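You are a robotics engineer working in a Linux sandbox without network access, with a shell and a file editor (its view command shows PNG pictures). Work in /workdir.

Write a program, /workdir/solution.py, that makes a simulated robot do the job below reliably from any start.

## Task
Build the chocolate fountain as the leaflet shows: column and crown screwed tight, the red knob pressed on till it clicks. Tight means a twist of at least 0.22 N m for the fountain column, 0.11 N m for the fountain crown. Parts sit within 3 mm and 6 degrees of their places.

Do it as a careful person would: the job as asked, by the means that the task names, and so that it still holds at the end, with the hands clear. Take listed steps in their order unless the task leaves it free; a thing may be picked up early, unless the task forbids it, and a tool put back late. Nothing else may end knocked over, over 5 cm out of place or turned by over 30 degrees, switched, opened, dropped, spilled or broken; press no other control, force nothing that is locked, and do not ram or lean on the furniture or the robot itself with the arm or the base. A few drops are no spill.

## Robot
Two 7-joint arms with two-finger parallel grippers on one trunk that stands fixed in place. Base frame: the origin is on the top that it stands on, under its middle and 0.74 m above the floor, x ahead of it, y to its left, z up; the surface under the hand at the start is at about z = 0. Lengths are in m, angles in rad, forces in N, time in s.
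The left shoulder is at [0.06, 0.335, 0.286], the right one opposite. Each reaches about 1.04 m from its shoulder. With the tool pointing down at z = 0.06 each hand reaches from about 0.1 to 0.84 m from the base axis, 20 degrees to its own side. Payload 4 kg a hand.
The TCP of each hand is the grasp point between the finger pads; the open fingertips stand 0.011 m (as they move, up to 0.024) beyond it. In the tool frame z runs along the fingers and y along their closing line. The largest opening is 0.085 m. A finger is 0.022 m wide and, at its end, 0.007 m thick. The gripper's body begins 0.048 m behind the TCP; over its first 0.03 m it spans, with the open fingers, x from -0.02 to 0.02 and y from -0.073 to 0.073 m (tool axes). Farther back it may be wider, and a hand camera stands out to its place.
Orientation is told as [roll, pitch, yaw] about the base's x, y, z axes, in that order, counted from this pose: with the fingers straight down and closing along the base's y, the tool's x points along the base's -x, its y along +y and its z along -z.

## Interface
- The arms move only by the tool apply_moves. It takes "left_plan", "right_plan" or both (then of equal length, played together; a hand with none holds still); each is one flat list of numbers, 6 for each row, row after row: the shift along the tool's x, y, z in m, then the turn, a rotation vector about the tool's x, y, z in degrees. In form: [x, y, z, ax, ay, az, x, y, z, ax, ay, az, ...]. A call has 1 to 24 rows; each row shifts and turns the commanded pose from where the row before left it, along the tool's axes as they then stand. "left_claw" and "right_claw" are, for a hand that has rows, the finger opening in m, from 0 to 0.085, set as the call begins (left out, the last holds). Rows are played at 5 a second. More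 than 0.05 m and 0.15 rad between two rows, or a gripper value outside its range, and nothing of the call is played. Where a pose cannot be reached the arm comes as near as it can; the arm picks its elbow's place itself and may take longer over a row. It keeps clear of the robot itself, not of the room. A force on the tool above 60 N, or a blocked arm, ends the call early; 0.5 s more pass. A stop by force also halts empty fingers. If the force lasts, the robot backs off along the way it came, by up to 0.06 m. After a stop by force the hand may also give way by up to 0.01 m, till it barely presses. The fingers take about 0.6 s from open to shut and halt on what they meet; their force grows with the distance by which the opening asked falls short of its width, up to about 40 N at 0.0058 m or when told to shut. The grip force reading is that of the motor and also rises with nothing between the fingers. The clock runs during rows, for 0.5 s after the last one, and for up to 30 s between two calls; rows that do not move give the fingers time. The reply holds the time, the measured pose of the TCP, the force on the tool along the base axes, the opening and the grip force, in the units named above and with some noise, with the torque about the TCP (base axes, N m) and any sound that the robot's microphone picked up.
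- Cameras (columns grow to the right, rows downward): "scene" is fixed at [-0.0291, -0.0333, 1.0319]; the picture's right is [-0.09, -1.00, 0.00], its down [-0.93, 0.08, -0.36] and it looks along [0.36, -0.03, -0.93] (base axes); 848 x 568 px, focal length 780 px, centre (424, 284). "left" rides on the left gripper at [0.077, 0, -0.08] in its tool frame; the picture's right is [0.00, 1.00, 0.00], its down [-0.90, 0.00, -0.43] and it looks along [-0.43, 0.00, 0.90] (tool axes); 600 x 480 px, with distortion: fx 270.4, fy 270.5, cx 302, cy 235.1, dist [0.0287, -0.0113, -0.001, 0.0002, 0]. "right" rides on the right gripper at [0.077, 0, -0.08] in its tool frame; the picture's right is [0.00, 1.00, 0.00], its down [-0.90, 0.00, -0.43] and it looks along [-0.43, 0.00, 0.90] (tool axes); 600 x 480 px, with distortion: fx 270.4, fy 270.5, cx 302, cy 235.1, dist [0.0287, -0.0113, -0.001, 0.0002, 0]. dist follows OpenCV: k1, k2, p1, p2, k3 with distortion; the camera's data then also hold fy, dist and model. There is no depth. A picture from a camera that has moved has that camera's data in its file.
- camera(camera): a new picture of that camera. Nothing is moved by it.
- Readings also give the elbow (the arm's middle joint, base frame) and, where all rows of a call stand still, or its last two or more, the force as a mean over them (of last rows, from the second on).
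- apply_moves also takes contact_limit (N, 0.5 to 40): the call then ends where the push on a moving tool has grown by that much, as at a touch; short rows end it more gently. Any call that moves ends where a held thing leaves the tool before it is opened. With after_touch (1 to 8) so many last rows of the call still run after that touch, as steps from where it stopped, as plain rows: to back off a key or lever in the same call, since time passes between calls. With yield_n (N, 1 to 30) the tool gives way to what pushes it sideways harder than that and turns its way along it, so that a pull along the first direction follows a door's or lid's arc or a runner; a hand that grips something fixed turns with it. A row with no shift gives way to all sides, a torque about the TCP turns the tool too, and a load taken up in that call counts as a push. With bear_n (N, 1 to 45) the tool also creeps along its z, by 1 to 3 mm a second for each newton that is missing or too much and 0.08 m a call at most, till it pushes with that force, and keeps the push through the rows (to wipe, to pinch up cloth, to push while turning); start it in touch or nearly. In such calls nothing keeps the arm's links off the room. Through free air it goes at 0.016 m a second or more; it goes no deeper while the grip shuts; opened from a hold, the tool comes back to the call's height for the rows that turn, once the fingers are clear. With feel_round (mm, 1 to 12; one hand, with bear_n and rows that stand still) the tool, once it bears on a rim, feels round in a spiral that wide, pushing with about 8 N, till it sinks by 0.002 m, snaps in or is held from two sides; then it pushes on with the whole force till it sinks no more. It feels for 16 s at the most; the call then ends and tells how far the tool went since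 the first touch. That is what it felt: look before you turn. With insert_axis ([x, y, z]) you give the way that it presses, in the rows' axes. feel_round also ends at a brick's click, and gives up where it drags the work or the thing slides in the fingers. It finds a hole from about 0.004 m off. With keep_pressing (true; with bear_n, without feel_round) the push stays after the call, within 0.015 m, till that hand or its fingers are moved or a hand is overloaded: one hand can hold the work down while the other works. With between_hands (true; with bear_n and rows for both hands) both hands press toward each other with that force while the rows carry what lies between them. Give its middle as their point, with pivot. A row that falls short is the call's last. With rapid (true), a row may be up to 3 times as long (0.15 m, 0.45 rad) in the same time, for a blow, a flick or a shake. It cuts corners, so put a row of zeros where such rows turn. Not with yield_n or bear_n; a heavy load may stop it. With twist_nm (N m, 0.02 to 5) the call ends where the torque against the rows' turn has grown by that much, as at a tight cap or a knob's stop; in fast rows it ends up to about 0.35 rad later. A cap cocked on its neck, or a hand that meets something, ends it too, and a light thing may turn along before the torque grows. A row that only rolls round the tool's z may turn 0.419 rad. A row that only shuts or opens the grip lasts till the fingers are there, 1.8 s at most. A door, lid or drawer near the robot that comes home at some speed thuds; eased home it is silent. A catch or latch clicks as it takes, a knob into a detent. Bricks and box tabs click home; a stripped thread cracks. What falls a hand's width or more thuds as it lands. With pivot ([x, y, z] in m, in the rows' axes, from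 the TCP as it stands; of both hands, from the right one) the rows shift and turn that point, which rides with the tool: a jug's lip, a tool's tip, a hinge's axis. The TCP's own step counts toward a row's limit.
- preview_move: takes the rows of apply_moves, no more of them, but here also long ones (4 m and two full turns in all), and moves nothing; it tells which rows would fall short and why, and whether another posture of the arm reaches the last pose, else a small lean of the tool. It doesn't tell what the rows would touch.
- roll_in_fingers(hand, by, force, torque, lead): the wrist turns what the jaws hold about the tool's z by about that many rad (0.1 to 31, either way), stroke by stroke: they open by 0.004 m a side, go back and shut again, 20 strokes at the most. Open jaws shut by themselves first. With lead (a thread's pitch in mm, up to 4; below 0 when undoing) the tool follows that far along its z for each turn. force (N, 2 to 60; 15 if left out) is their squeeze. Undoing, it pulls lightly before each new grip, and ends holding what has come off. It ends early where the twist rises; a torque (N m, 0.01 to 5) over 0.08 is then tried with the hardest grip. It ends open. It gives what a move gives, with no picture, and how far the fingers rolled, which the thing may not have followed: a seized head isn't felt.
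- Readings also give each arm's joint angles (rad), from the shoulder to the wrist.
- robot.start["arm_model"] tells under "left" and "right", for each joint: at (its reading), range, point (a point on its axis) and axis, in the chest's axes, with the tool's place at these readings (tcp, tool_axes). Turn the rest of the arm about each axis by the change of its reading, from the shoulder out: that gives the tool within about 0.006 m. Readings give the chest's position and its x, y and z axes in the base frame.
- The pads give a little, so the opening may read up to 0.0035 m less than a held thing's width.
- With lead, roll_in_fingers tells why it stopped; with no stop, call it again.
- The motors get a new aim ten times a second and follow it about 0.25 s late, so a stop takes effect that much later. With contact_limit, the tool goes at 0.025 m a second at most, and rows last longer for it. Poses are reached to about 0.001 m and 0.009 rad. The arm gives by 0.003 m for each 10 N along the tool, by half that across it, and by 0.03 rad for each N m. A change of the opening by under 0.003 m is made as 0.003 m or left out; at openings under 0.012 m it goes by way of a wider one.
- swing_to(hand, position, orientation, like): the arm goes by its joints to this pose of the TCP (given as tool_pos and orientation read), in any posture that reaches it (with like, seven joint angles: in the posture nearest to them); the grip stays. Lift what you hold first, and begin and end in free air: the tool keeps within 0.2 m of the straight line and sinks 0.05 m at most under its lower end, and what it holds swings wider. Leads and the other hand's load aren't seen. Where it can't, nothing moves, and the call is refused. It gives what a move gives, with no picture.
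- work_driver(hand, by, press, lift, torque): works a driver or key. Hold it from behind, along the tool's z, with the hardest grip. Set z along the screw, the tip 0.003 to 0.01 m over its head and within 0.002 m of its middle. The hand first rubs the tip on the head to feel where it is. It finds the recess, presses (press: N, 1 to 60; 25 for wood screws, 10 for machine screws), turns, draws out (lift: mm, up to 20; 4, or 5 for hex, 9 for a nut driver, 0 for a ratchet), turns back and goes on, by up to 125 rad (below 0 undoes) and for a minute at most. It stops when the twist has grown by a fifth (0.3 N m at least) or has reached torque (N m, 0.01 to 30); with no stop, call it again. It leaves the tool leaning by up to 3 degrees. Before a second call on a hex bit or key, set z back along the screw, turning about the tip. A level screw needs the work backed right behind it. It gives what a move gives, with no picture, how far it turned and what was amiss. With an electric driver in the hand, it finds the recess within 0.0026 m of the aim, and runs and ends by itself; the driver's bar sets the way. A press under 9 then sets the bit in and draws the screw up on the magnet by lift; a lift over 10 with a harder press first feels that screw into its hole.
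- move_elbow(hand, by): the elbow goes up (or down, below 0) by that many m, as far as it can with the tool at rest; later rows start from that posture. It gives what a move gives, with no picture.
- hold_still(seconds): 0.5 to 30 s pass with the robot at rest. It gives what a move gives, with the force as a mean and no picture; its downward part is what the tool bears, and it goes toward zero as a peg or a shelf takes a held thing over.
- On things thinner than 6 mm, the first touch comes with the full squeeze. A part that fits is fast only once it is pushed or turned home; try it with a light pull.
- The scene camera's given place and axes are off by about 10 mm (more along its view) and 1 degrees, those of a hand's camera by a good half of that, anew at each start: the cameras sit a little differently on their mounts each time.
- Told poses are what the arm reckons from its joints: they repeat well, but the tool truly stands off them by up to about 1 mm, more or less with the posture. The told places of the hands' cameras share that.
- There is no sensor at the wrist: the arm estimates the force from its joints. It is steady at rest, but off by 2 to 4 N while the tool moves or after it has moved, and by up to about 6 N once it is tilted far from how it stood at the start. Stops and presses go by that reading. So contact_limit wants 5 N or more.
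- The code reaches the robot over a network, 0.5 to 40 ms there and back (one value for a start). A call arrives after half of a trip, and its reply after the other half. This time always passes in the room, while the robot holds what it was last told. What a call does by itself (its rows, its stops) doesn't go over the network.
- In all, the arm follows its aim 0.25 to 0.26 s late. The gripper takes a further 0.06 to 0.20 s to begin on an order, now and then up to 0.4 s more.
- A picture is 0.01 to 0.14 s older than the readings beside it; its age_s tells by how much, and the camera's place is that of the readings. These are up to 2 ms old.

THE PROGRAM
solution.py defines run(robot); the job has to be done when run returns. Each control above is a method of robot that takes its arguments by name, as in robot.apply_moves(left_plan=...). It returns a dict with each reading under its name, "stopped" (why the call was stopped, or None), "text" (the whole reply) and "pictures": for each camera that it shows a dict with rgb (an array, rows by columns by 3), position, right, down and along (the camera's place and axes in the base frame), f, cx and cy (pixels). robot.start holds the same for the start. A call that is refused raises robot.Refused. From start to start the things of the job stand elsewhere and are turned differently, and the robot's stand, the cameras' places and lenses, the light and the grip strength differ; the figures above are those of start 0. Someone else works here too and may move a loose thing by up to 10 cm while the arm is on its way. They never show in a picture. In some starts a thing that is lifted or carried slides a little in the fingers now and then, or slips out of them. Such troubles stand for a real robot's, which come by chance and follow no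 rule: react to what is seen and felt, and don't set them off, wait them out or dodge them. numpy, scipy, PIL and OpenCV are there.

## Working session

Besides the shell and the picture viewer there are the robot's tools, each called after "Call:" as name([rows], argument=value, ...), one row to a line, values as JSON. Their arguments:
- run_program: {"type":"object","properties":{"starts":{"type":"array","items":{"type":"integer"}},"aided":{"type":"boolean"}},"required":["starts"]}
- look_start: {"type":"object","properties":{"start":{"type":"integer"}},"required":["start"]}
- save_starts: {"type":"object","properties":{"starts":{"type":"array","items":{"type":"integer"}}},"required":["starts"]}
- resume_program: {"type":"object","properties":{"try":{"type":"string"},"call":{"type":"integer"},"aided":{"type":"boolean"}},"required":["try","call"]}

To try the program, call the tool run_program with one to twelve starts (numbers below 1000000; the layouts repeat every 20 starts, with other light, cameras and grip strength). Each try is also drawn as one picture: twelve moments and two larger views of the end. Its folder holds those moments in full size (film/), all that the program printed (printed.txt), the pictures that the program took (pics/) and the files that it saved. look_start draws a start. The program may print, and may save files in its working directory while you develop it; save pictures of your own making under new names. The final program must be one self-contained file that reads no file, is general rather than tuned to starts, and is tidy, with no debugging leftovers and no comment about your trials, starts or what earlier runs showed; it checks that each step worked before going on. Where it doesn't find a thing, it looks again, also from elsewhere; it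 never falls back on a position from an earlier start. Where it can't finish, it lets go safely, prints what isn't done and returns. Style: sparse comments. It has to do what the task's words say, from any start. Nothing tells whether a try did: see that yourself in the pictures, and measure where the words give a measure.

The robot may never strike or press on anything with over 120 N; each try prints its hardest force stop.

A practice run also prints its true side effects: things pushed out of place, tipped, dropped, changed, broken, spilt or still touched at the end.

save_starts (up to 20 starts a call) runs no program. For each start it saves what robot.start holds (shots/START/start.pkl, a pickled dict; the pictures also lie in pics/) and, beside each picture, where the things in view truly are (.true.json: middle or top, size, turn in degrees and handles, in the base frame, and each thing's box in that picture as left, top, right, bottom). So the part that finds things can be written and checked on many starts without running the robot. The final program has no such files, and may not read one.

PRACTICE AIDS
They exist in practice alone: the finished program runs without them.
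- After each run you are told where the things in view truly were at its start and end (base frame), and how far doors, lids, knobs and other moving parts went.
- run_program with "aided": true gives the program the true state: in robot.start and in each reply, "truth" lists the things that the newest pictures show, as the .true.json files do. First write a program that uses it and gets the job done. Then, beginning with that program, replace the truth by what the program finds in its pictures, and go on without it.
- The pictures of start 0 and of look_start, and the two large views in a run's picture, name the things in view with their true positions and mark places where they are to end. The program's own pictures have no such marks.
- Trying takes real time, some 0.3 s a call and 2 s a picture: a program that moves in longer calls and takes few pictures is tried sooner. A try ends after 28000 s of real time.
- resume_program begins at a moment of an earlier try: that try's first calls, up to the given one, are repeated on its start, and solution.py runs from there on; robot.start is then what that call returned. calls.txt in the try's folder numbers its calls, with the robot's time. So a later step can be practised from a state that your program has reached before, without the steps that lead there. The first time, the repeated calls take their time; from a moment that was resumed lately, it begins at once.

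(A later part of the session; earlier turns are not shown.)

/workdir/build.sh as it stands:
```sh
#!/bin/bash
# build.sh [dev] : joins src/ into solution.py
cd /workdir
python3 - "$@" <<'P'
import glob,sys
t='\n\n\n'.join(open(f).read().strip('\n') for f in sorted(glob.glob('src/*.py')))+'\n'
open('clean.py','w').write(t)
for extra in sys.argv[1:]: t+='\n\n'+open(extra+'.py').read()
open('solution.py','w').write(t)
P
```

```bash
cd /workdir; cat src/g_job.py
```

```text
ATTEMPTS = 7


class Job:
    def __init__(self, robot):
        self.cell = Cell(robot)
        self.sight = Sight(self.cell)
        self.arm = self.cell.arms[0]
        self.taken_from = None
        self.steps = []
        for name in PARTS:
            self.steps.append((f'put on the {name}', self.put_on, name))
            if name in TORQUES:
                self.steps.append((f'screw the {name} tight', self.screw, name))
        self.steps.append(('press the knob home', self.press, 'knob'))

    def build(self):
        self.sight.survey()
        while self.steps:
            task, step, name = self.steps[0]
            for attempt in range(ATTEMPTS):
                try:
                    if attempt:
                        self.back_off()
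                    step(name)
                    break
                except Trouble as trouble:
                    print(f'While trying to {task}: {trouble}.')
            else:
                raise Trouble(f'could not {task}')
            self.steps.pop(0)

    def withdraw(self):
        """Puts back what is still held, and takes the hands clear."""
        cell, arm = self.cell, self.arm
        self.back_off()
        if arm.held:
            name, (plan, foot) = arm.held[0], self.taken_from
            cell.travel(arm, plan)
            self.line_up(flat(foot) + UP * cell.ceiling)
            self.lower(flat(foot), foot[2] - 0.008)
            self.let_go(name)
        for arm in cell.arms:
            cell.park(arm)

    def back_off(self):
        arm = self.arm
        p, R = arm.pose
        if not arm.held and p[2] < self.cell.ceiling:
            arm.grip(0.085 if arm.opening > 0.03 else 0.03)
            arm.line(p - 0.04 * R[:, 2])
        self.cell.rise(arm)

    def pick_ways(self, arm, name, lean):
        foot, axis = self.cell.places[name]
        grip, hand, back = grasp(name, lean)
        for azimuth in range(0, 360, 15):
            frame = tilted(axis) @ spin(azimuth)
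            p, R = foot + frame @ grip, frame @ hand
            hover = p - back * R[:, 2]
            lifted = flat(p) + UP * (self.cell.ceiling + grip[2])
            yield Way(R, [flat(hover) + UP * max(hover[2], self.cell.headroom(arm, R)), hover, p, lifted],
                      abs(lean) / 60)

    def place_ways(self, name, foot, axis, hand):
        """Ways onto the fountain for a part that lies so in the axes of a hand turned so."""
        cell = self.cell
        base = flat(cell.places['base'][0])
        top = base + UP * cell.shape('base').height
        back = grasp(name, PARTS[name].leans[0])[2]
        for azimuth in range(0, 360, 15):
            R = spin(azimuth) @ tilted(hand @ axis).T @ hand
            over, seated = (base + UP * z - R @ foot for z in (cell.ceiling, PARTS[name].rest))
            ray = R[:, 2] - UP * max(0, 0.65 + R[2, 2])
            clear = seated - back * R[:, 2]
            yield Way(R, [aimed(top, R, ray, over[2]), over, seated, clear, flat(clear) + UP * (top[2] + 0.06)], 0)

    def choose_grasp(self, name):
        """The arm and the way of taking a part that also let it be put on."""
        cell, part = self.cell, PARTS[name]
        on_axis = np.linalg.norm(flat(cell.places[name][0] - cell.places['base'][0])) < 0.02
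        options = []
        for arm in cell.arms:
            for lean in part.leans:
                grip, hand, _ = grasp(name, lean)
                take = cell.plan(arm, self.pick_ways(arm, name, lean), part.opening, name, *['base'] * int(on_axis))
                put = take and cell.plan(arm, self.place_ways(name, -grip @ hand, UP @ hand, hand), part.opening,
                                         name, 'base')
                if put:
                    options.append((take.cost + put.cost + 0.1 * (arm is not self.arm), arm, lean, take))
        if not options:
            raise Trouble(f'there is no way to take the {name}')
        return min(options, key=lambda option: option[0])[1:]

    def pick(self, name):
        cell, part = self.cell, PARTS[name]
        arm, lean, plan = self.choose_grasp(name)
        self.arm, R = arm, plan.R
        cell.travel(arm, plan)
        self.sight.check_on(arm.look())
        foot, axis = cell.places[name]
        hover, aim = plan.points[1:3]
        grip, back, pivot = aim - foot, hover - aim, grasp(name, lean)[0][2]
        arm.go(hover, R, claw=part.opening)
        for allowed in (0.015, 0.004):
            if not self.sight.locate(arm.look(), name):
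                del cell.places[name]
                raise Trouble(f'the {name} is not where it had been seen')
            now = cell.places[name]
            shift = now[0] + grip + pivot * (now[1] - axis) - aim
            if np.linalg.norm(shift) > allowed:
                raise Trouble(f'the {name} has been moved')
            aim = aim + shift
            if np.linalg.norm(arm.pose[0] - aim) > 0.01:
                arm.settle(aim + back, R, slack=0.002)
                arm.go(aim, R, step=0.01, contact_limit=8)
        arm.settle(aim, R)
        arm.grip(0.0)
        if not part.width - 0.0035 < arm.opening < part.width + 0.004:
            raise Trouble(f'the fingers did not close on the {name}')
        arm.hold(name, cell.places.pop(name))
        arm.clicked = False
        if now[0][2] < 0.02:
            self.taken_from = plan, now[0]
        arm.go(arm.pose[0] + UP * 0.035, R, step=0.01)
        cell.rise(arm)

    def put_on(self, name):
        cell, part = self.cell, PARTS[name]
        if not self.arm.held and name not in cell.places:
            near = self.arm.pose[0]
            if self.sits(self.come_over(name, cell.ceiling)[0], name):
                return
            if name not in cell.places:
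                self.sight.search(name, near)
        if not self.arm.held:
            self.pick(name)
        arm = self.arm
        cell.travel(arm, cell.plan(arm, self.place_ways(name, *arm.held[1:], arm.pose[1]), part.opening, 'base'))
        expected = cell.places['base'][0]
        view = arm.look()
        self.sight.in_hand(arm, view)
        if not self.sight.locate(view, 'base'):
            self.sight.search('base', expected)
            raise Trouble('the base was not where it had been seen')
        if np.linalg.norm(cell.places['base'][0] - expected) > 0.02:
            raise Trouble('the base has been moved')
        seat = self.sight.seat(view, name)
        self.line_up(seat + UP * cell.ceiling, 0.002 if part.sights else 0.0008)
        for height in part.sights:
            if height > cell.shape('base').height:
                arm.go(arm.pose[0] + seat + UP * height - arm.held_pose[0])
            else:
                self.lower(seat, height)
            view = arm.look()
            self.sight.in_hand(arm, view)
            seat = self.sight.seat(view, name)
            self.line_up(seat + UP * arm.held_pose[0][2])
        self.insert(name, seat)
        self.let_go(name)
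        if not self.sits(arm.look(), name):
            raise Trouble(f'the {name} does not sit right')

    def sits(self, view, name):
        """Tells whether a part rests on its seat, and notes what is seen of it."""
        cell, rest = self.cell, PARTS[name].rest
        pose = self.sight.on_fountain(view, name, rest)
        if pose and abs(pose[0][2] - rest) < 0.004 and pose[1][2] > np.cos(0.08):
            cell.built[name] = rest
        elif pose:
            cell.places[name] = pose
        return name in cell.built

    def line_up(self, foot, slack=0.0008):
        """Brings the held part upright with its foot to this point."""
        arm = self.arm
        arm.settle(foot, tilted(arm.held_pose[1]).T @ arm.pose[1], arm.held[1], slack)

    def lower(self, seat, height, step=0.004):
        """Lowers the held part along the axis; tells whether something bore it before this height."""
        arm = self.arm
        for _ in range(12):
            foot = arm.held_pose[0]
            if foot[2] < height + 0.0015:
                return False
            goal = seat + UP * max(height, foot[2] - 22 * step)
            stopped = arm.line(arm.pose[0] + goal - foot, step=step, contact_limit=6)
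            if stopped and arm.held_pose[0][2] > foot[2] - 0.001:
                break
        return True

    def insert(self, name, seat):
        """Lowers the held part till its seat bears it, trying to the sides where it catches on a rim."""
        arm, part = self.arm, PARTS[name]
        across = flat(arm.pose[1][:, 1])
        for tries, (x, y) in enumerate(((0, 0), (0, 0), (1, 0), (-1, 0), (0, 1), (0, -1), (2, 0), (-2, 0))):
            beside = seat + part.play * (x * unit(np.cross(across, UP)) + y * unit(across))
            if tries:
                self.line_up(beside + UP * (arm.held_pose[0][2] + 0.005))
            if not (self.lower(beside, part.rest + 0.007) or self.lower(beside, part.rest - 0.009, 0.002)):
                raise Trouble(f'nothing bore the {name}')
            # Deep in the column the auger is guided, and settles by its own weight.
            if name == 'auger' and arm.held_pose[0][2] < part.rest + 0.02:
                return
            view = arm.look()
            self.sight.in_hand(arm, view)
            seat, foot = self.sight.seat(view, name), arm.held_pose[0]
            if foot[2] < part.rest + 0.002 and np.linalg.norm(flat(foot) - seat) < 0.004:
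                return
        raise Trouble(f'the {name} did not go down to its seat')

    def let_go(self, name):
        arm, part = self.arm, PARTS[name]
        p, R = arm.pose
        arm.held = None
        arm.grip(part.opening)
        arm.go(p - grasp(name, part.leans[0])[2] * R[:, 2], R, step=0.015)

    def come_over(self, name, grip_height, wound=False):
        """Brings a hand straight above the fountain, and gives its view from there."""
        cell, opening = self.cell, PARTS[name].opening
        base = flat(cell.places['base'][0])
        top = cell.built.get(name, PARTS[name].rest) + SHAPES[name].height
        hover = base + UP * max(cell.ceiling + 0.025, top + 0.045)
        options = []
        for arm in cell.arms:
            ways = [Way(orient(yaw), [hover, base + UP * grip_height], 0) for yaw in range(0, 360, 15)]
            if wound:
                ways = [way for way in ways
                        if -2.6 < arm.chain.postures(hover[None], way.R)[0, 6] * arm.chain.signs[6] < -2.1]
            plan = cell.plan(arm, ways, opening, 'base')
            if plan:
                options.append((plan.cost + (arm is not self.arm), arm, plan))
        if not options:
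            raise Trouble(f'no hand reaches the {name}')
        _, arm, plan = min(options, key=lambda option: option[0])
        self.arm = arm
        cell.travel(arm, plan)
        if abs(arm.opening - opening) > 0.005:
            arm.grip(opening)
        view = arm.look()
        if not self.sight.locate(view, 'base'):
            self.sight.search('base', base)
            raise Trouble('the fountain was not where it had been seen')
        if np.linalg.norm(flat(cell.places['base'][0]) - base) > 0.015:
            raise Trouble('the fountain has been moved')
        return view, plan.R

    def top_of(self, view, name):
        pose = self.sight.on_fountain(view, name, self.cell.built[name])
        if pose is None:
            raise Trouble(f'the {name} was not seen on the fountain')
        return carried(pose, UP * SHAPES[name].height)

    def screw(self, name):
        cell, part = self.cell, PARTS[name]
        grip = grasp(name, 0)[0][2]
        view, R = self.come_over(name, cell.built[name] + grip, wound=True)
        arm, axis = self.arm, flat(self.top_of(view, name))
        hover = axis + UP * arm.pose[0][2]
        arm.settle(hover, R, slack=0.002)
        arm.go(axis + UP * (cell.built[name] + grip), R, step=0.01, contact_limit=8)
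        wound, reply = arm.joints[6], {'stopped': None}
        for stroke in range(4):
            if stroke:
                back = np.degrees(abs(arm.joints[6] - wound))
                arm.play(np.tile([0, 0, 0, 0, 0, -back / 16], (16, 1)), part.opening)
            arm.settle(axis + UP * (cell.built[name] + grip), R)
            reply = arm.call('roll_in_fingers', hand=arm.side, by=4.0, force=25, torque=TORQUES[name],
                             lead=THREAD_PITCH * 1000)
            sunk = reply['fingers rolled'] * THREAD_PITCH / (2 * np.pi)
            cell.built[name] = max(cell.built[name] - sunk, part.rest - THREAD_LENGTH)
            if reply['stopped']:
                break
        arm.grip(part.opening)
        arm.go(hover)
        height = self.top_of(arm.look(), name)[2] - SHAPES[name].height
        if not reply['stopped'] or height > part.rest - THREAD_LENGTH + 0.0025:
            cell.built[name] = np.clip(height, part.rest - THREAD_LENGTH, part.rest)
            raise Trouble(f'the {name} is not tight yet')
        cell.built[name] = part.rest - THREAD_LENGTH

    def press(self, name):
        view, R = self.come_over(name, self.cell.shape('base').height + 0.02)
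        arm, top = self.arm, self.top_of(view, name)
        clicked, arm.clicked = any(hand.clicked for hand in self.cell.arms), False
        arm.grip(0.0)
        touch = top + UP * finger_reach(0.0)
        arm.settle(touch + UP * 0.006, R)
        if not arm.line(touch - UP * 0.009, step=0.002, contact_limit=6):
            raise Trouble(f'the fingers did not meet the {name}')
        for force in (20, 32, 45):
            arm.play(np.zeros((8, 6)), bear_n=force)
            if clicked or arm.clicked:
                break
        arm.line(arm.pose[0] + UP * 0.04)
        if not (clicked or arm.clicked):
            raise Trouble(f'the {name} did not click')


def run(robot):
    job = Job(robot)
    try:
        job.build()
        print('The fountain is built.')
    except Trouble as trouble:
        print(f'Stopped: {trouble}. Not done: {", ".join(task for task, _, _ in job.steps)}.')
    try:
        job.withdraw()
    except Trouble as trouble:
        print(f'The hands are not clear: {trouble}.')
```

```bash
cd /workdir; cat src/f_sight.py; cat tp.py; cat summ.py; cat ed.py
```

```text
AREA_MIDDLE, AREA_HALF = np.array([0.33, -0.05, 0.0]), (0.24, 0.56)
SEEN = 0.44


def floor(name):
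    return {'base': 0.0, 'auger': 0.007}.get(name, TRAY)


class Sight:
    """Keeps the cell's places up to date from the hand cameras."""

    def __init__(self, cell):
        self.cell = cell

    def survey(self):
        """Finds all parts, and from them how each camera really sits on its hand."""
        cell = self.cell
        views = {arm: self.circle_base(arm) for arm in cell.arms}
        for name in ['base', *PARTS]:
            pose, score = detect(sum(views.values(), []), SHAPES[name], AREA_MIDDLE, AREA_HALF, floor(name),
                                 cell.others(name))
            if score > SEEN - 0.04:
                cell.places[name] = pose
        for arm in cell.arms:
            sightings = []
            for view in views[arm]:
                for name in self.in_view(view):
                    others = cell.others(name)
                    pose, score = fit([view], SHAPES[name], cell.places[name], (0.002, 0.001, 0.002), others)
                    if score > SEEN:
                        sightings.append((view, name, pose, others))
            if len(sightings) > 6:
                arm.mount = solve_mount(sightings, arm.mount)[0]
        for name in ['base', *PARTS]:
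            if name not in cell.places:
                self.search(name, AREA_MIDDLE)
        edges = np.max([foot + SHAPES[name].radius for name, (foot, _) in cell.places.items()], 0)
        cell.far, cell.left = max(cell.far, edges[0]), max(cell.left, edges[1] + 0.16)
        cell.fixtures.append((cell.places['auger'][0], 0.02, 0.036))

    def circle_base(self, arm):
        """Pictures of the base from all round, which give a first measure of the camera's mount."""
        side = np.sign(arm.chain.shoulder[1])
        for _ in range(3):
            views, sightings = [], []
            for yaw, aside, height in ((0, 0.2, 0.3), (60, 0, 0.24), (120, 0, 0.34), (180, 0.2, 0.3), (270, 0, 0.26)):
                view = self.cell.overlook(arm, AREA_MIDDLE + [0, side * aside, 0], side * yaw, height)
                if view:
                    views.append(view)
                    pose, score = detect([view], SHAPES['base'], AREA_MIDDLE, AREA_HALF, 0.0, doubt=0.007)
                    if score > SEEN - 0.05:
                        sightings.append((view, 'base', pose, ()))
            if len(sightings) >= 3:
                mount, misfit = solve_mount(sightings, arm.mount)
                if misfit < 1.2 and np.abs(mount).max() < 0.04:
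                    arm.mount = mount
                    for view in views:
                        view.remount(mount)
                    return views
        raise Trouble('the base was not found')

    def in_view(self, view):
        return [name for name, place in self.cell.places.items()
                if view.shows(carried(place, self.cell.shape(name).inside)).mean() > 0.8]

    def locate(self, view, name):
        """Measures a standing thing anew, also if it was moved a little way; tells whether it was seen."""
        cell = self.cell
        shape, others, place = cell.shape(name), cell.others(name), cell.places[name]
        upright = place[1][2] > 0.9998
        pose, score = fit([view], shape, place, (0.0015, 0.0004, 0.002) if upright else (0.002, 0.001, 0.02), others)
        if score < SEEN + 0.14:
            elsewhere, better = detect([view], shape, place[0], (0.13, 0.13), floor(name), others)
            if better > score + 0.12:
                pose, score = elsewhere, better
        if score > SEEN:
            cell.places[name] = pose
        return score > SEEN

    def check_on(self, view):
        """Raises if anything in this view stands somewhere else by now."""
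        cell = self.cell
        before = dict(cell.places)
        for name in self.in_view(view):
            self.locate(view, name)
            if np.linalg.norm(cell.places[name][0] - before[name][0]) < 0.015:
                cell.places[name] = before[name]
        for name in before:
            if cell.places[name] is not before[name]:
                raise Trouble(f'the {name} has been moved')

    def search(self, name, near):
        """Looks for a thing near a point, then all over the table, till two pictures show it at one place."""
        cell = self.cell
        carrier = [arm for arm in cell.arms if arm.held]
        for spot in [flat(near)] + [AREA_MIDDLE + [0, y, 0] for y in (0.28, -0.3, 0.0)]:
            arm, hits = (carrier or [cell.arms[int(spot[1] > 0)]])[0], []
            for yaw in np.array([90, 180, 270, 0]) * np.sign(arm.chain.shoulder[1]):
                view = cell.overlook(arm, hits[-1] if hits else spot, yaw, 0.3)
                pose, score = detect([view] if view else [], cell.shape(name), AREA_MIDDLE, AREA_HALF, floor(name),
                                     cell.others(name))
                if score > SEEN:
                    if any(np.linalg.norm(pose[0] - hit) < 0.008 for hit in hits):
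                        cell.places[name] = pose
                        return
                    hits.append(pose[0])
        raise Trouble(f'the {name} was not found')

    def in_hand(self, arm, view):
        """Measures how the held part lies in the fingers."""
        name = arm.held[0]
        pivot = float(-arm.held[1] @ arm.held[2])
        still, slid = (fit([view], SHAPES[name], arm.held_pose, spread, self.cell.others(name), pivot)
                       for spread in ((0.001, 0.002, 0.02), (0.003, 0.005, 0.08)))
        pose, score = slid if slid[1] > still[1] + 0.05 else still
        if score > SEEN:
            arm.hold(name, pose)

    def seat(self, view, name):
        """The point of the fountain's axis, at the table's height, that the named part has to be lined up with."""
        cell = self.cell
        axis, seen = flat(cell.places['base'][0]), False
        for mate in {'basin': ['base'], 'column': ['base'], 'knob': ['crown', 'auger']}.get(name, ['base', 'column']):
            shape = cell.shape(mate)
            pose, score = fit([view], shape, (axis + UP * cell.built[mate], UP), (0.0015, 0.0005, 0.002),
                              cell.others(mate), shape.height / 2)
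            if score > SEEN - 0.07:
                axis, seen = flat(carried(pose, UP * shape.height)), True
        if not seen:
            raise Trouble('the fountain is not where it had been seen')
        return axis

    def on_fountain(self, view, name, height):
        """The pose of a part that is on the fountain at about this height, or None."""
        cell, shape = self.cell, SHAPES[name]
        pose, score = fit([view], shape, (cell.places['base'][0] + UP * height, UP),
                          (0.0012, 0.003, 0.001 / shape.height), cell.others(name), shape.height / 2)
        return pose if score > SEEN else None
import pickle,time,sys,types
exec(open('clean.py').read())
np.set_printoptions(precision=3,suppress=True,linewidth=200)
TRUTH=pickle.load(open('truth.pkl','rb'))
LONG={'base':'fountain base','basin':'fountain basin','column':'fountain column','auger':'fountain auger','large tier':'large fountain tier','middle tier':'middle fountain tier','small tier':'small fountain tier','crown':'fountain crown','knob':'auger knob'}
def setup(s):
    job=Job(types.SimpleNamespace(start=pickle.load(open(f'shots/{s}/start.pkl','rb')))); cell=job.cell
    for n,l in LONG.items():
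        if l in TRUTH[s]: xy=TRUTH[s][l]['centre'][:2]
        else:
            ref='fountain basin' if 'tier' not in n else 'middle fountain tier'
            xy=np.array(TRUTH[s][ref]['centre'][:2])+TRUTH[0][l]['centre'][:2]-np.array(TRUTH[0][ref]['centre'][:2])
        cell.places[n]=np.r_[xy,floor(n)],UP
    edges=np.max([foot + SHAPES[name].radius for name, (foot, _) in cell.places.items()], 0)
    cell.far, cell.left = max(cell.far, edges[0]), max(cell.left, edges[1] + 0.16)
    cell.fixtures.append((cell.places['auger'][0], 0.02, 0.036))
    for a in cell.arms: a.readings[a.side+'_joint angles']=cell.rests[a]
    return job
def er(cell,arm,plan,n,spare):
    dense=np.vstack([np.linspace(a,b,6) for a,b in zip(plan.points,plan.points[1:])])
    sw=min((0,-.3,.3,-.6,.6),key=lambda s:np.abs(arm.chain.postures(dense[:1],plan.R,s)-plan.posture).max())
    q=arm.chain.postures(dense,plan.R,sw)
    assert np.abs(arm.chain.forward(q)[1]-dense).max()<0.025
    return 'e%.2f r%.0f%s'%(arm.chain.ease(q),1000*cell.room(*arm.chain.body(q,PARTS[n].opening),cell.obstacles(arm,(spare,))).min(),' S%.1f'%sw if sw else '')
if __name__=='__main__':
  for s in range(20):
    job=setup(s); cell=job.cell; out=[]; t=time.time()
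    for n in PARTS:
        try:
            arm,lean,take=job.choose_grasp(n); grip,hand,_=grasp(n,lean); job.arm=arm
            put=cell.plan(arm,job.place_ways(n,-grip@hand,UP@hand,hand),PARTS[n].opening,'base')
            yaw=lambda R:np.degrees(Rot.from_matrix(R@DOWN).as_euler('xyz')[2])
            out.append(f'{n[:3]} {arm.side[0]}{lean:.0f} {yaw(take.R):.0f}>{yaw(put.R):.0f} {er(cell,arm,take,n,n)}'+(' / '+er(cell,arm,put,n,'base') if 'tier' in n else ''))
        except Trouble as e: out.append(n+' NONE')
        del cell.places[n]; cell.built[n]=PARTS[n].rest
    print(s,' | '.join(out),'%.1f'%(time.time()-t))
  print(cell.rests.values())
import sys,glob,re
for d in sorted(glob.glob('/workdir/runs/%03d_*'%int(sys.argv[1])),key=lambda d:int(d.split('start')[-1])):
    T=open(d+'/printed.txt').read().split('\n'); print('##',d.split('/')[-1],[l for l in T if l.startswith(('calls','The fountain','Stopped','The hands'))])
    roll=0;out=[]
    for i,l in enumerate(T):
        m=re.search(r'fingers rolled: ([-\d.]+)',l)
        if m:
            roll+=float(m[1])
            if 'stopped' in l: out.append('%.1f'%roll); roll=0
        if 'While' in l or 'REFUSED' in l or 'Traceback' in l or 'Error' in l: print('   ',i,l[:150])
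        if 'left the tool' in l: print('   ',i,l[:60])
        if 'heard' in l: out.append(re.search(r'heard[^\']*',l)[0]+'@'+l.split()[3].split('<')[0]+re.search(r'F\[[^,]*,[^,]*,([^\]]*)',l)[1])
        if 'search<' in l and 'det' in l: out.append('S')
    low=sorted((float(m[1]),l.split()[1],l.split()[2],l.split(':')[0].split()[-1]) for l in T for m in [re.search(r'^     fit .*?: ([-\d.]+)',l)] if m)[:4]
    print('   ',' '.join(out),'| inserts',sum('in_hand<insert' in l for l in T)//2,'| low',low)
def sub(f,*pairs):
    f='/workdir/src/'+f+'.py' if '/' not in f and '.' not in f else f
    t=open(f).read()
    for a,b in pairs:
        assert t.count(a)==1,(f,a,t.count(a))
        t=t.replace(a,b)
    open(f,'w').write(t)
def between(f,a,b,new):
    f='/workdir/src/'+f+'.py'
    t=open(f).read(); i=t.index(a); j=t.index(b,i) if b else len(t)
    open(f,'w').write(t[:i]+new+t[j:])
```

```bash
cd /workdir; cat src/c_vision.py; ls runs | tail -20; ls runs/020_start6
```

```text
# What an outline weighs against a guess (per square pixel), and by how much blur may make a thing seem wider.
EVIDENCE, SWELLING = 250, 0.0003


class View:
    """A hand camera's picture. The mount is the camera's shift and turn from where it is told to be."""

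    def __init__(self, picture, tool, opening, mount):
        self.focus = np.array([picture['f'], picture.get('fy', picture['f'])])
        self.middle = np.array([picture['cx'], picture['cy']])
        lens = np.diag([*self.focus, 1.0])
        lens[:2, 2] = self.middle
        rgb = np.float32(picture['rgb'])
        self.size = np.array(rgb.shape[1::-1])
        maps = cv2.initUndistortRectifyMap(lens, np.array(picture.get('dist', np.zeros(5)), float), None, lens,
                                           rgb.shape[1::-1], cv2.CV_32FC1)
        self.image = cv2.GaussianBlur(cv2.remap(rgb, *maps, cv2.INTER_CUBIC, borderMode=cv2.BORDER_REPLICATE),
                                      (0, 0), 0.7).clip(0, 255)
        self.frame = cv2.erode(cv2.remap(np.ones(rgb.shape[:2], np.uint8), *maps, cv2.INTER_NEAREST),
                               np.ones((9, 9), np.uint8), borderValue=0)
        axes = np.column_stack([picture['right'], picture['down'], picture['along']])
        self.told = np.array(picture['position'], float), Rot.from_matrix(axes).as_matrix()
        self.tool, self.opening = tool, opening
        self.find_edges()
        self.find_colours()
        self.remount(mount)

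    def find_edges(self):
        gx, gy = (cv2.Sobel(self.image, cv2.CV_32F, *d, scale=1 / 8) for d in ((1, 0), (0, 1)))
        doubled = (gx * gx - gy * gy).mean(2) + 2j * (gx * gy).mean(2)
        slope, angle = np.sqrt(np.abs(doubled)), np.angle(doubled) / 2
        self.grain = max(0.8, float(np.median(slope)))
        y, x = np.indices(slope.shape, np.float32)
        sides = [cv2.remap(slope, x + s * np.cos(angle), y + s * np.sin(angle), cv2.INTER_LINEAR) for s in (1, -1)]
        ridge = (slope >= np.maximum(*sides)) * self.trust(slope)
        thin = np.dstack([ridge * np.cos(2 * angle), ridge * np.sin(2 * angle)]).astype(np.float32)
        self.fields = []
        for blur in (2.2, 1.0):
            field = cv2.GaussianBlur(thin, (0, 0), blur) * np.float32(2.5 * blur)
            self.fields.append(field / np.maximum(1, np.linalg.norm(field, axis=2, keepdims=True)))

    def find_colours(self):
        r, g, b = np.moveaxis(self.image, 2, 0)
        total = r + g + b + 10
        red = ((r - 2 * g + b) / total - 0.06) / 0.12
        self.colours = {'red': red.clip(0, 1),
                        'gold': np.minimum((0.2 - b / total) / 0.06, 1 - red).clip(0, 1),
                        'pale': np.minimum((b / total - 0.22) / 0.05, 1 - red).clip(0, 1),
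                        'dark': ((100 - self.image.max(2)) / 40).clip(0, 1)}

    def trust(self, slope):
        return slope ** 2 / (slope ** 2 + (3 * self.grain) ** 2)

    def placed(self, mount):
        return self.told[0] + self.told[1] @ mount[:3], self.told[1] @ Rot.from_rotvec(mount[3:]).as_matrix()

    def remount(self, mount):
        self.eye, self.axes = self.placed(mount)
        w, tip = self.opening / 2, finger_reach(self.opening)
        gripper = [[(0.022, y, -0.046) for y in (-0.04, 0.04)] + [(0.04, y, -0.075) for y in (-0.04, 0.04)]]
        for s in (1, -1):
            gripper.append([(0.012, s * (w + y), tip + z)
                            for y, z in ((-0.001, 0.001), (0.009, 0.001), (0.018, -0.04), (-0.001, -0.04))])
            gripper.append([(0.021, s * y, z) for y, z in ((w + 0.003, tip - 0.034), (w + 0.025, tip - 0.032),
                                                           (0.08, -0.06), (0.006, -0.07))])
        self.free = self.frame.copy()
        for block in gripper:
            corners = np.vstack([block, np.array(block) * [-1, 1, 1]]) @ self.tool[1].T + self.tool[0]
            cv2.fillConvexPoly(self.free, cv2.convexHull(np.rint(self.project(corners)).astype(np.int32)), 0)

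    def project(self, points, mount=None):
        eye, axes = (self.eye, self.axes) if mount is None else self.placed(mount)
        q = (points - eye) @ axes
        return q[..., :2] / np.maximum(q[..., 2:], 0.01) * self.focus + self.middle

    def read(self, plane, pixels, how=cv2.INTER_LINEAR):
        flat = np.float32(pixels).reshape(len(pixels), -1, 2)
        return cv2.remap(plane, flat, None, how).reshape(*pixels.shape[:-1], *plane.shape[2:])

    def shows(self, points):
        return self.read(self.free, self.project(points), cv2.INTER_NEAREST) > 0

    def lines(self, shape, pose, others=(), step=2.5):
        """Visible outline points in the shape's axes, and their normals. Dark shapes show only their contour."""
        distance = np.linalg.norm(self.eye - pose[0] - pose[1] * shape.height / 2)
        points, tangents = shape.outline(pose, self.eye, step * distance / self.focus[0])
        R = tilted(pose[1])
        world = pose[0] + points @ R.T
        seen = self.shows(world)
        behind = world + unit(world - self.eye) * (0.3 if shape.colour == 'dark' else 0)
        seen[seen] = ~shape.hides(pose, behind[seen], self.eye)
        for other, at in others:
            seen[seen] = ~other.hides(at, world[seen], self.eye)
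        along = unit(self.project(world[seen] + 1e-4 * tangents[seen] @ R.T) - self.project(world[seen]))
        return points[seen], along[:, ::-1] * [-1, 1]

    def match(self, points, normals, level):
        """For each placing of an outline, the summed agreement of the picture's edges with it."""
        x, y = normals.T
        return (self.read(self.fields[level], self.project(points)) * np.c_[x * x - y * y, 2 * x * y]).sum((1, 2))

    def tint(self, shape, points):
        seen = self.shows(points)
        return (self.read(self.colours[shape.colour], self.project(points)) * seen).sum(-1) / (seen.sum(-1) + 1)

    def edges(self, points, normals, reach):
        """The edge nearest to each point along its normal, and how clearly it runs the right way."""
        pixels, steps = self.project(points), np.arange(-reach - 1, reach + 1.01, 0.5)
        beside = np.array([-1.0, 0.0, 1.0])[:, None] * (normals[:, None, ::-1] * [1, -1])
        grid = (pixels[:, None] + beside)[:, None] + (steps[:, None] * normals[:, None])[:, :, None]
        colours = self.read(self.image, grid, cv2.INTER_CUBIC)
        slope = np.linalg.norm((colours[:, 2:] - colours[:, :-2]).mean(2), axis=2) / np.sqrt(3)
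        skew = np.linalg.norm(colours[:, 2:-2, 2] - colours[:, 2:-2, 0], axis=2) / np.sqrt(3)
        before, at, after = slope[:, :-2], slope[:, 1:-1], slope[:, 2:]
        clear = ((at >= before) & (at > after)) * at ** 2 / (at ** 2 + skew ** 2 + (1.2 * self.grain) ** 2)
        best = np.arange(len(pixels)), (clear * self.trust(at) / (1 + (steps[2:-2] / reach) ** 2)).argmax(1)
        a, b, c = before[best], at[best], after[best]
        shift = steps[2:-2][best[1]] + 0.5 * np.clip((a - c) / (2 * (a - 2 * b + c) - 1e-9), -0.5, 0.5)
        return pixels + normals * shift[:, None], clear[best]


def carried(pose, points):
    return pose[0] + points @ tilted(pose[1]).T


def fit(views, shape, pose, spread, others=(), pivot=0.0):
    """The best pose near the given one, and the share of the visible outline that the pictures bear out.

    Spread is the doubt sideways, in height and in tilt; tilts are about the height pivot.
    """
    scale = np.array(spread)[[0, 0, 1, 2, 2]]
    frame = tilted(pose[1])
    rng = np.random.default_rng(0)

    def moved(x):
        axis = unit(frame @ np.r_[x[3:5] * scale[3:], 1.0])
        return pose[0] + x[:3] * scale[:3] + pivot * (pose[1] - axis), axis

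    def placed(x, points):
        return carried(moved(x), points + x[5] * SWELLING * unit(flat(points)))

    def outlines(at, step):
        found = [(view, *view.lines(shape, at, others, step)) for view in views]
        return [line for line in found if len(line[1]) >= 8]

    def agreement(xs, level):
        total = 0
        for view, points, normals in rough:
            x, y, z = (points - UP * pivot).T
            ways = np.stack([np.tile(e, (len(x), 1)) for e in np.eye(3)]
                            + [np.c_[z, 0 * z, -x] @ frame.T, np.c_[0 * z, z, -y] @ frame.T])
            total = total + view.match(carried(pose, points) + np.tensordot(xs * scale, ways, 1), normals, level)
        return total / sum(len(line[1]) for line in rough) - 0.004 * (xs ** 2).sum(1)

    def polish(x):
        lines = outlines(moved(x), 2.5)
        if not lines:
            return moved(x), 0.0
        x = np.r_[x, 0.0]
        for reach in (2.5, 1.5):
            marks = [view.edges(placed(x, points), normals, reach) for view, points, normals in lines]
            trust = np.concatenate([w for _, w in marks])
            gap, *beside = (np.concatenate([((view.project(placed(at, points)) - found) * normals).sum(1)
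                                            for (view, points, normals), (found, _) in zip(lines, marks)])
                            for at in (x, *(x + 0.1 * np.eye(6))))
            slopes = (np.array(beside) - gap) / 0.1
            gap -= x @ slopes
            for _ in range(8):
                weight = EVIDENCE / (len(gap) + 40) * trust ** 2 / np.hypot(1, (gap + x @ slopes) * trust / 0.3)
                x = np.linalg.solve(slopes * weight @ slopes.T + np.eye(6), -slopes * weight @ gap)
        return moved(x), float(np.mean(trust * np.exp(-((gap + x @ slopes) / 1.2) ** 2)) - 0.003 * x[:5] @ x[:5])

    rough = outlines(pose, 5.0)
    if not rough:
        return pose, 0.0
    xs = rng.normal(size=(3000, 5)) * rng.uniform(0.3, 1.6, (3000, 1))
    for level, keep, step in ((0, 60, 0.3), (0, 60, 0.15), (1, 30, 0.07)):
        xs = xs[np.argsort(-agreement(xs, level))[:keep]]
        xs = np.vstack([xs, np.repeat(xs, 25, 0) + rng.normal(size=(25 * keep, 5)) * step])
    return max(map(polish, (np.zeros(5), xs[agreement(xs, 1).argmax()])), key=lambda found: found[1])


def scan(views, shape, middle, half, z, taken=()):
    """The likeliest places, within a rectangle, for a shape standing upright at height z."""
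    tile = 0.06
    steps = np.arange(-tile / 2, tile / 2, 0.003)
    offsets = np.stack(np.meshgrid(steps, steps, 0.0), -1).reshape(-1, 3)
    counts = np.ceil(np.array(half) / tile - 0.5).astype(int)
    found = []
    for cell in np.ndindex(*(2 * counts + 1)):
        foot = np.r_[middle[:2] + (cell - counts) * tile, z]
        near = sorted((view for view in views if view.shows(foot + shape.inside).mean() > 0.6),
                      key=lambda view: np.linalg.norm(view.eye - foot))[:3]
        tints = [view.tint(shape, foot + offsets[:, None] + shape.inside) for view in near]
        if not near or np.mean(tints, 0).max() < 0.4:
            continue
        lines = [(view, *view.lines(shape, (foot, UP), step=4.0)) for view in near]
        edges = sum(view.match(foot + offsets[:, None] + points, normals, 0) / (len(points) + 10)
                    for view, points, normals in lines if len(points))
        score = np.mean(tints, 0) * edges / (len(near) + 0.3)
        for other, at in taken:
            score[np.linalg.norm((foot + offsets - at[0])[:, :2], axis=1) < 0.8 * max(other.radius, shape.radius)] = 0
        found.append((score.max(), foot + offsets[score.argmax()]))
    return [foot for _, foot in sorted(found, key=lambda entry: -entry[0])[:4]]


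def detect(views, shape, middle, half, z, taken=(), doubt=0.0005):
    best = None, 0.0
    for foot in scan(views, shape, middle, half, z, taken):
        near = [view for view in views if view.shows(foot + shape.inside).mean() > 0.6]
        if near:
            pose, score = fit(near, shape, (foot, UP), (0.002 + doubt, doubt, 0.002), taken)
            score *= min(1, 1.3 * np.mean([view.tint(shape, carried(pose, shape.inside)) for view in near]))
            best = max(best, (pose, score), key=lambda found: found[1])
    return best


def solve_mount(sightings, mount):
    """The mount that makes several views of upright parts agree. A sighting is (view, name, pose, other parts)."""
    names = sorted({name for _, name, _, _ in sightings})
    marks = []
    for view, name, pose, others in sightings:
        points, normals = view.lines(SHAPES[name], pose, others)
        marks.append((view, name, points, normals, *view.edges(carried(pose, points), normals, 1.5)))

    def misfit(x):
        feet = dict(zip(names, x[6:].reshape(-1, 3)))
        edges = [((view.project(feet[name] + points, x[:6]) - found) * normals).sum(1) * weight
                 for view, name, points, normals, found, weight in marks]
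        return np.concatenate(edges + [x[:3] / 0.01, x[3:6] / 0.01, (x[8::3] - levels) / 0.00002])

    levels = np.array([0.0 if name == 'base' else TRAY for name in names])
    feet = [np.median([pose[0] for _, other, pose, _ in sightings if other == name], 0) for name in names]
    x = np.r_[mount, np.c_[np.array(feet)[:, :2], levels].ravel()]
    for scale in (3.0, 0.4):
        x = least_squares(misfit, x, loss='soft_l1', f_scale=scale, x_scale=0.001, max_nfev=40).x
    return x[:6], float(np.percentile(np.abs(misfit(x)), 80))


018_start11
018_start5
019_start1
019_start11
019_start2
019_start3
019_start4
019_start5
020_start10
020_start12
020_start13
020_start14
020_start15
020_start16
020_start17
020_start18
020_start6
020_start7
020_start8
020_start9
calls.txt
film
film.png
log.pkl
pics
printed.txt
solution.py
```

```bash
cd /workdir; python3 summ.py 20 | cut -c1-260
```

```text
## 020_start6 ['Stopped: could not put on the auger. Not done: put on the auger, put on the large tier, put on the middle tier, put on the small tier, put on the crown, screw the crown tight, put on the knob, press the knob home.', 'calls 122 looks 26 cpu 43']
    135 While trying to put on the auger: there is no way to take the auger.
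    137 While trying to put on the auger: there is no way to take the auger.
    139 While trying to put on the auger: there is no way to take the auger.
    141 While trying to put on the auger: there is no way to take the auger.
    143 While trying to put on the auger: there is no way to take the auger.
    145 While trying to put on the auger: there is no way to take the auger.
    147 While trying to put on the auger: there is no way to take the auger.
    12.5 | inserts 0 | low [(0.58, 'v[10]', 'locate<check_on', 'base'), (0.66, 'v[20]', '<genexpr><in_hand', 'column'), (0.67, 'v[10]', 'locate<check_on', 'tier'), (0.67, 'v[20]', '<genexpr><in_hand', 'column')]
## 020_start7 ['The fountain is built.', 'calls 397 looks 84 cpu 66']
    90   #83 169s l go<rise<pick p[0.4039 0.1591 0.3034] o[   0.   
    91 While trying to put on the column: the column slipped from the fingers.
    241   #222 429s r go<rise<pick p[ 0.2468 -0.2196  0.1873] o[ -0.
    242 While trying to put on the middle tier: the middle tier slipped from the fingers.
    S S 12.5 S S 12.2 heard: snap@press 31.6 | inserts 0 | low [(0.0, 'v[72]', 'seat<insert', 'column'), (0.15, 'v[20]', 'on_fountain<sits', 'column'), (0.43, 'v[49]', 'on_fountain<sits', 'tier'), (0.53, 'v[81]', 'seat<insert', 'auger')]
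## 020_start8 ['The fountain is built.', 'calls 341 looks 71 cpu 61']
    12.5 12.2 heard: snap@press 33.0 | inserts 0 | low [(0.51, 'v[35]', 'seat<put_on', 'stack4'), (0.53, 'v[58]', 'seat<put_on', 'column'), (0.53, 'v[59]', 'seat<insert', 'column'), (0.58, 'v[10]', 'locate<check_on', 'auger')]
## 020_start9 ['The fountain is built.', 'calls 355 looks 73 cpu 63']
    57 While trying to put on the basin: the basin has been moved.
    12.7 12.4 heard: snap@press 32.2 | inserts 0 | low [(0.26, 'v[11]', 'locate<pick', 'basin'), (0.4, 'v[33]', 'locate<check_on', 'knob'), (0.41, 'v[49]', 'locate<check_on', 'knob'), (0.43, 'v[53]', 'seat<put_on', 'stack6')]
## 020_start10 ['The fountain is built.', 'calls 342 looks 71 cpu 61']
    12.7 12.4 heard: snap@press 19.1 | inserts 0 | low [(0.0, 'v[66]', 'seat<put_on', 'auger'), (0.0, 'v[67]', 'seat<put_on', 'auger'), (0.0, 'v[68]', 'seat<insert', 'auger'), (0.58, 'v[37]', 'seat<insert', 'stack4')]
## 020_start12 ['The fountain is built.', 'calls 372 looks 76 cpu 67']
    12.7 12.4 heard: snap@press 20.1 | inserts 0 | low [(0.38, 'v[64]', 'seat<insert', 'column'), (0.49, 'v[35]', 'seat<put_on', 'stack4'), (0.49, 'v[51]', 'seat<put_on', 'stack6'), (0.52, 'v[43]', 'seat<put_on', 'stack5')]
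## 020_start13 ['The fountain is built.', 'calls 337 looks 71 cpu 62']
    12.7 12.4 heard: snap@press 20.9 | inserts 0 | low [(0.0, 'v[26]', 'locate<check_on', 'tier'), (0.0, 'v[26]', 'locate<check_on', 'tier'), (0.0, 'v[31]', 'locate<check_on', 'crown'), (0.0, 'v[31]', 'locate<check_on', 'knob')]
## 020_start14 ['The fountain is built.', 'calls 350 looks 73 cpu 61']
    353 While trying to put on the knob: the knob has been moved.
    12.7 12.2 heard: snap@press 20.8 | inserts 0 | low [(0.22, 'v[64]', 'locate<pick', 'knob'), (0.36, 'v[13]', '<genexpr><in_hand', 'basin'), (0.46, 'v[31]', 'locate<check_on', 'knob'), (0.46, 'v[39]', 'locate<check_on', 'knob')]
## 020_start15 ['The fountain is built.', 'calls 344 looks 71 cpu 64']
    12.7 12.4 heard: snap@press 31.7 | inserts 0 | low [(0.47, 'v[59]', 'seat<insert', 'column'), (0.54, 'v[58]', 'seat<put_on', 'column'), (0.57, 'v[37]', 'seat<insert', 'column'), (0.58, 'v[35]', 'seat<put_on', 'stack4')]
## 020_start16 ['The fountain is built.', 'calls 347 looks 73 cpu 62']
    56 While trying to put on the basin: the basin has been moved.
    12.8 12.4 heard: snap@press 31.5 | inserts 0 | low [(0.16, 'v[11]', 'locate<pick', 'basin'), (0.45, 'v[61]', 'seat<insert', 'column'), (0.47, 'v[53]', 'seat<put_on', 'stack6'), (0.48, 'v[33]', 'locate<check_on', 'stack4')]
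## 020_start17 ['The fountain is built.', 'calls 341 looks 71 cpu 64']
    12.5 12.2 heard: snap@press 32.5 | inserts 0 | low [(0.32, 'v[13]', '<genexpr><in_hand', 'basin'), (0.45, 'v[35]', 'seat<put_on', 'stack4'), (0.5, 'v[52]', 'seat<insert', 'stack6'), (0.51, 'v[36]', 'seat<put_on', 'stack4')]
## 020_start18 ['The fountain is built.', 'calls 343 looks 71 cpu 63']
    12.7 12.4 heard: snap@press 32.9 | inserts 0 | low [(0.54, 'v[31]', 'locate<check_on', 'knob'), (0.54, 'v[70]', 'on_fountain<top_of', 'knob'), (0.57, 'v[47]', 'locate<check_on', 'knob'), (0.58, 'v[52]', 'seat<insert', 'stack6')]
```

```bash
cd /workdir; ./build.sh; time python3 tp.py | cut -c1-330
```

```text
0 bas l-21 -45>105 e0.57 r47 | col l0 -150>90 e0.52 r58 | aug r0 -165>-105 e0.33 r94 | lar r65 -90>-75 e0.25 r38 S0.3 / e0.37 r108 S0.3 | mid r65 -60>-75 e0.34 r26 S0.6 / e0.36 r126 S0.3 | sma r65 -105>-90 e0.45 r222 S0.6 / e0.26 r185 | cro l-20 120>15 e0.37 r55 | kno l-20 165>15 e0.47 r50 4.4
1 bas l-21 -45>120 e0.56 r47 | col l0 -165>105 e0.55 r75 | aug l0 165>120 e0.44 r82 | lar l65 60>60 e0.59 r49 S-0.3 / e0.29 r59 | mid r65 -45>-75 e0.30 r28 S0.6 / e0.30 r144 S0.3 | sma r65 -120>-75 e0.51 r230 S0.6 / e0.26 r172 | cro l-20 120>-120 e0.27 r57 | kno l-20 165>-120 e0.45 r49 4.3
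2 bas l-21 -45>150 e0.56 r47 | col l0 -165>105 e0.58 r75 | aug l0 -90>120 e0.45 r94 | lar l65 75>60 e0.44 r38 / e0.34 r66 S-0.3 | mid r65 -30>-60 e0.25 r29 S0.6 / e0.25 r66 | sma r65 -105>-75 e0.47 r231 S0.6 / e0.20 r179 | cro l-20 -150>-120 e0.24 r48 | kno l-20 165>-105 e0.34 r49 4.0
3 bas l-21 -45>-165 e0.54 r47 | col l0 165>90 e0.57 r75 | aug l0 165>135 e0.44 r106 | lar r65 -75>-75 e0.30 r52 S0.3 / e0.31 r116 S0.6 | mid r65 -30>-75 e0.26 r34 S0.3 / e0.19 r137 | sma r65 -75>-75 e0.41 r224 S0.6 / e0.29 r137 | cro l-20 -135>-120 e0.26 r54 | kno l-20 165>-105 e0.21 r49 3.4
4 bas l-21 -45>150 e0.53 r47 | col l0 165>105 e0.53 r75 | aug l0 150>105 e0.44 r78 | lar l65 60>60 e0.51 r55 S-0.3 / e0.26 r96 | mid r65 -60>-60 e0.35 r25 S0.6 / e0.32 r108 S0.3 | sma r65 -105>-75 e0.24 r247 S0.3 / e0.21 r193 | cro l-20 120>-135 e0.33 r57 | kno l-20 165>-135 e0.47 r49 4.5
5 bas l-21 -45>105 e0.56 r47 | col l0 -165>135 e0.50 r72 | aug r0 -150>-105 e0.33 r92 | lar r65 60>-75 e0.23 r37 S-0.3 / e0.34 r142 S0.3 | mid r65 90>-75 e0.17 r25 S-0.3 / e0.34 r152 S0.3 | sma r65 -120>-90 e0.25 r246 S0.3 / e0.22 r210 | cro l-20 120>15 e0.40 r57 | kno l-20 90>15 e0.47 r51 4.9
6 bas l-21 -45>-120 e0.53 r47 | col l0 165>105 e0.58 r75 | aug l0 -105>105 e0.44 r96 | lar l65 75>60 e0.38 r43 / e0.24 r95 S-0.3 | mid r65 -30>-60 e0.31 r33 S0.6 / e0.22 r98 | sma r65 -90>-60 e0.49 r223 S0.6 / e0.31 r98 | cro l-20 -135>-165 e0.32 r54 | kno l-20 165>-120 e0.28 r49 4.9
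7 bas l-21 -45>-105 e0.56 r47 | col l0 165>90 e0.58 r75 | aug l0 150>105 e0.45 r97 | lar l65 75>60 e0.46 r40 / e0.31 r76 S-0.3 | mid r65 -30>-60 e0.24 r31 S0.6 / e0.38 r84 S0.3 | sma r65 -105>-75 e0.49 r231 S0.6 / e0.27 r166 S0.3 | cro l-35 -150>-120 e0.33 r45 | kno l-20 165>-120 e0.34 r49 4.4
8 bas l-21 -45>-90 e0.63 r47 | col l0 -165>120 e0.57 r69 | aug r0 30>-90 e0.37 r85 | lar l65 75>60 e0.41 r39 S-0.3 / e0.24 r66 | mid r65 -60>-75 e0.31 r26 S0.6 / e0.45 r143 S0.6 | sma r65 -120>-75 e0.41 r238 S0.6 / e0.31 r182 S0.3 | cro l-35 -150>-135 e0.38 r47 | kno l-20 165>-135 e0.38 r51 4.3
9 bas l-21 -45>120 e0.53 r47 | col l0 -165>90 e0.54 r72 | aug l0 165>135 e0.44 r90 | lar r65 -90>-75 e0.29 r35 S0.3 / e0.31 r144 S0.3 | mid r65 -60>-75 e0.38 r25 S0.6 / e0.26 r145 | sma r65 -120>-75 e0.51 r237 S0.6 / e0.30 r145 | cro l-20 120>-120 e0.30 r58 | kno l-20 165>-105 e0.47 r48 4.2
10 bas l-21 -45>105 e0.51 r47 S0.3 | col r0 -135>-120 e0.44 r53 | aug r0 -75>-75 e0.39 r87 | lar r65 75>-75 e0.18 r37 / e0.33 r128 S0.3 | mid r65 -60>-75 e0.16 r26 S0.6 / e0.32 r143 S0.3 | sma r65 -120>-90 e0.27 r224 S0.3 / e0.22 r187 | cro r-35 135>105 e0.61 r38 | kno r0 -15>-120 e0.46 r54 4.4
11 bas l-21 -45>135 e0.56 r47 | col l0 -150>90 e0.58 r64 | aug l0 165>135 e0.45 r87 | lar r65 -75>-75 e0.21 r51 S0.3 / e0.41 r137 S0.6 | mid r65 -30>-75 e0.20 r33 S0.3 / e0.21 r130 | sma r65 -105>-75 e0.46 r239 S0.6 / e0.31 r130 | cro l-20 -150>-120 e0.22 r44 | kno l-20 165>-105 e0.34 r49 3.9
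12 bas l-21 -45>135 e0.56 r48 | col l0 165>90 e0.58 r75 | aug l0 165>135 e0.45 r101 | lar r65 -90>-75 e0.29 r44 S0.3 / e0.37 r111 S0.6 | mid r65 -45>-75 e0.38 r30 S0.6 / e0.28 r141 S0.3 | sma r65 -105>-75 e0.48 r238 S0.6 / e0.26 r148 | cro l-20 -150>-120 e0.22 r44 | kno l-20 165>-105 e0.34 r49 3.8
13 bas l-21 -45>-120 e0.56 r47 | col l0 165>90 e0.59 r75 | aug l0 150>105 e0.44 r83 | lar r65 -90>-60 e0.29 r44 S0.3 / e0.48 r104 S0.6 | mid r65 -45>-60 e0.25 r29 S0.3 / e0.33 r100 S0.3 | sma r65 -105>-60 e0.47 r239 S0.6 / e0.27 r95 | cro l-35 -150>-120 e0.33 r45 | kno l-20 165>-120 e0.32 r49 3.7
14 bas l-21 -45>120 e0.58 r47 | col l0 135>90 e0.58 r53 | aug l0 180>135 e0.45 r104 | lar r65 -90>-75 e0.25 r30 S0.3 / e0.23 r108 | mid r65 75>-75 e0.23 r22 S-0.3 / e0.31 r108 | sma r65 -120>-75 e0.45 r244 S0.6 / e0.31 r108 | cro l-20 -150>15 e0.22 r46 | kno l-20 165>15 e0.37 r51 3.8
15 bas l-21 -45>-150 e0.53 r47 | col l0 -165>90 e0.58 r74 | aug l0 165>135 e0.44 r93 | lar r65 -75>-75 e0.33 r51 S0.3 / e0.27 r108 S0.6 | mid r65 -45>-75 e0.48 r27 S0.6 / e0.18 r135 | sma r65 -90>-75 e0.48 r224 S0.6 / e0.29 r150 | cro l-20 -135>-120 e0.32 r55 | kno l-20 165>-105 e0.28 r49 3.3
16 bas l-21 -45>120 e0.53 r47 | col l0 180>90 e0.53 r74 | aug l0 165>135 e0.44 r93 | lar r65 -90>-75 e0.20 r50 S0.3 / e0.31 r116 S0.3 | mid r65 -45>-75 e0.21 r35 S0.6 / e0.25 r144 | sma r65 -120>-75 e0.51 r234 S0.6 / e0.27 r158 | cro l-20 120>-120 e0.33 r57 | kno l-20 165>0 e0.47 r49 4.0
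17 bas l-21 -45>120 e0.53 r47 | col l0 165>105 e0.53 r75 | aug l0 150>135 e0.44 r91 | lar l65 60>60 e0.55 r56 S-0.3 / e0.32 r84 | mid r65 -60>-75 e0.39 r25 S0.6 / e0.31 r147 S0.3 | sma r65 -120>-75 e0.52 r236 S0.6 / e0.25 r196 | cro l-20 120>-120 e0.33 r57 | kno l-20 165>-120 e0.47 r49 4.0
18 bas l-21 -45>120 e0.53 r47 | col l0 -150>90 e0.53 r54 | aug l0 -75>120 e0.44 r85 | lar r65 -90>-75 e0.27 r39 S0.3 / e0.21 r124 | mid r65 -60>-75 e0.36 r25 S0.6 / e0.29 r143 | sma r65 -90>-75 e0.25 r216 S0.3 / e0.32 r143 | cro l-20 120>15 e0.33 r57 | kno l-20 165>15 e0.47 r49 4.0
19 bas l-21 -45>120 e0.53 r47 | col l0 -165>105 e0.53 r75 | aug l0 -90>120 e0.44 r92 | lar l65 75>60 e0.53 r36 S-0.3 / e0.28 r65 | mid r65 -60>-75 e0.38 r25 S0.6 / e0.34 r138 S0.3 | sma r65 -90>-75 e0.26 r223 S0.3 / e0.29 r178 | cro l-20 120>-120 e0.33 r56 | kno l-20 165>-120 e0.47 r49 4.0
dict_values([array([-0.669, -0.16 ,  0.   ,  1.545, -0.   ,  1.757,  0.669]), array([ 0.105, -0.278,  0.   ,  1.628,  0.   ,  1.792, -0.106])])
real	1m22.986s
user	1m22.782s
sys	0m0.120s
```

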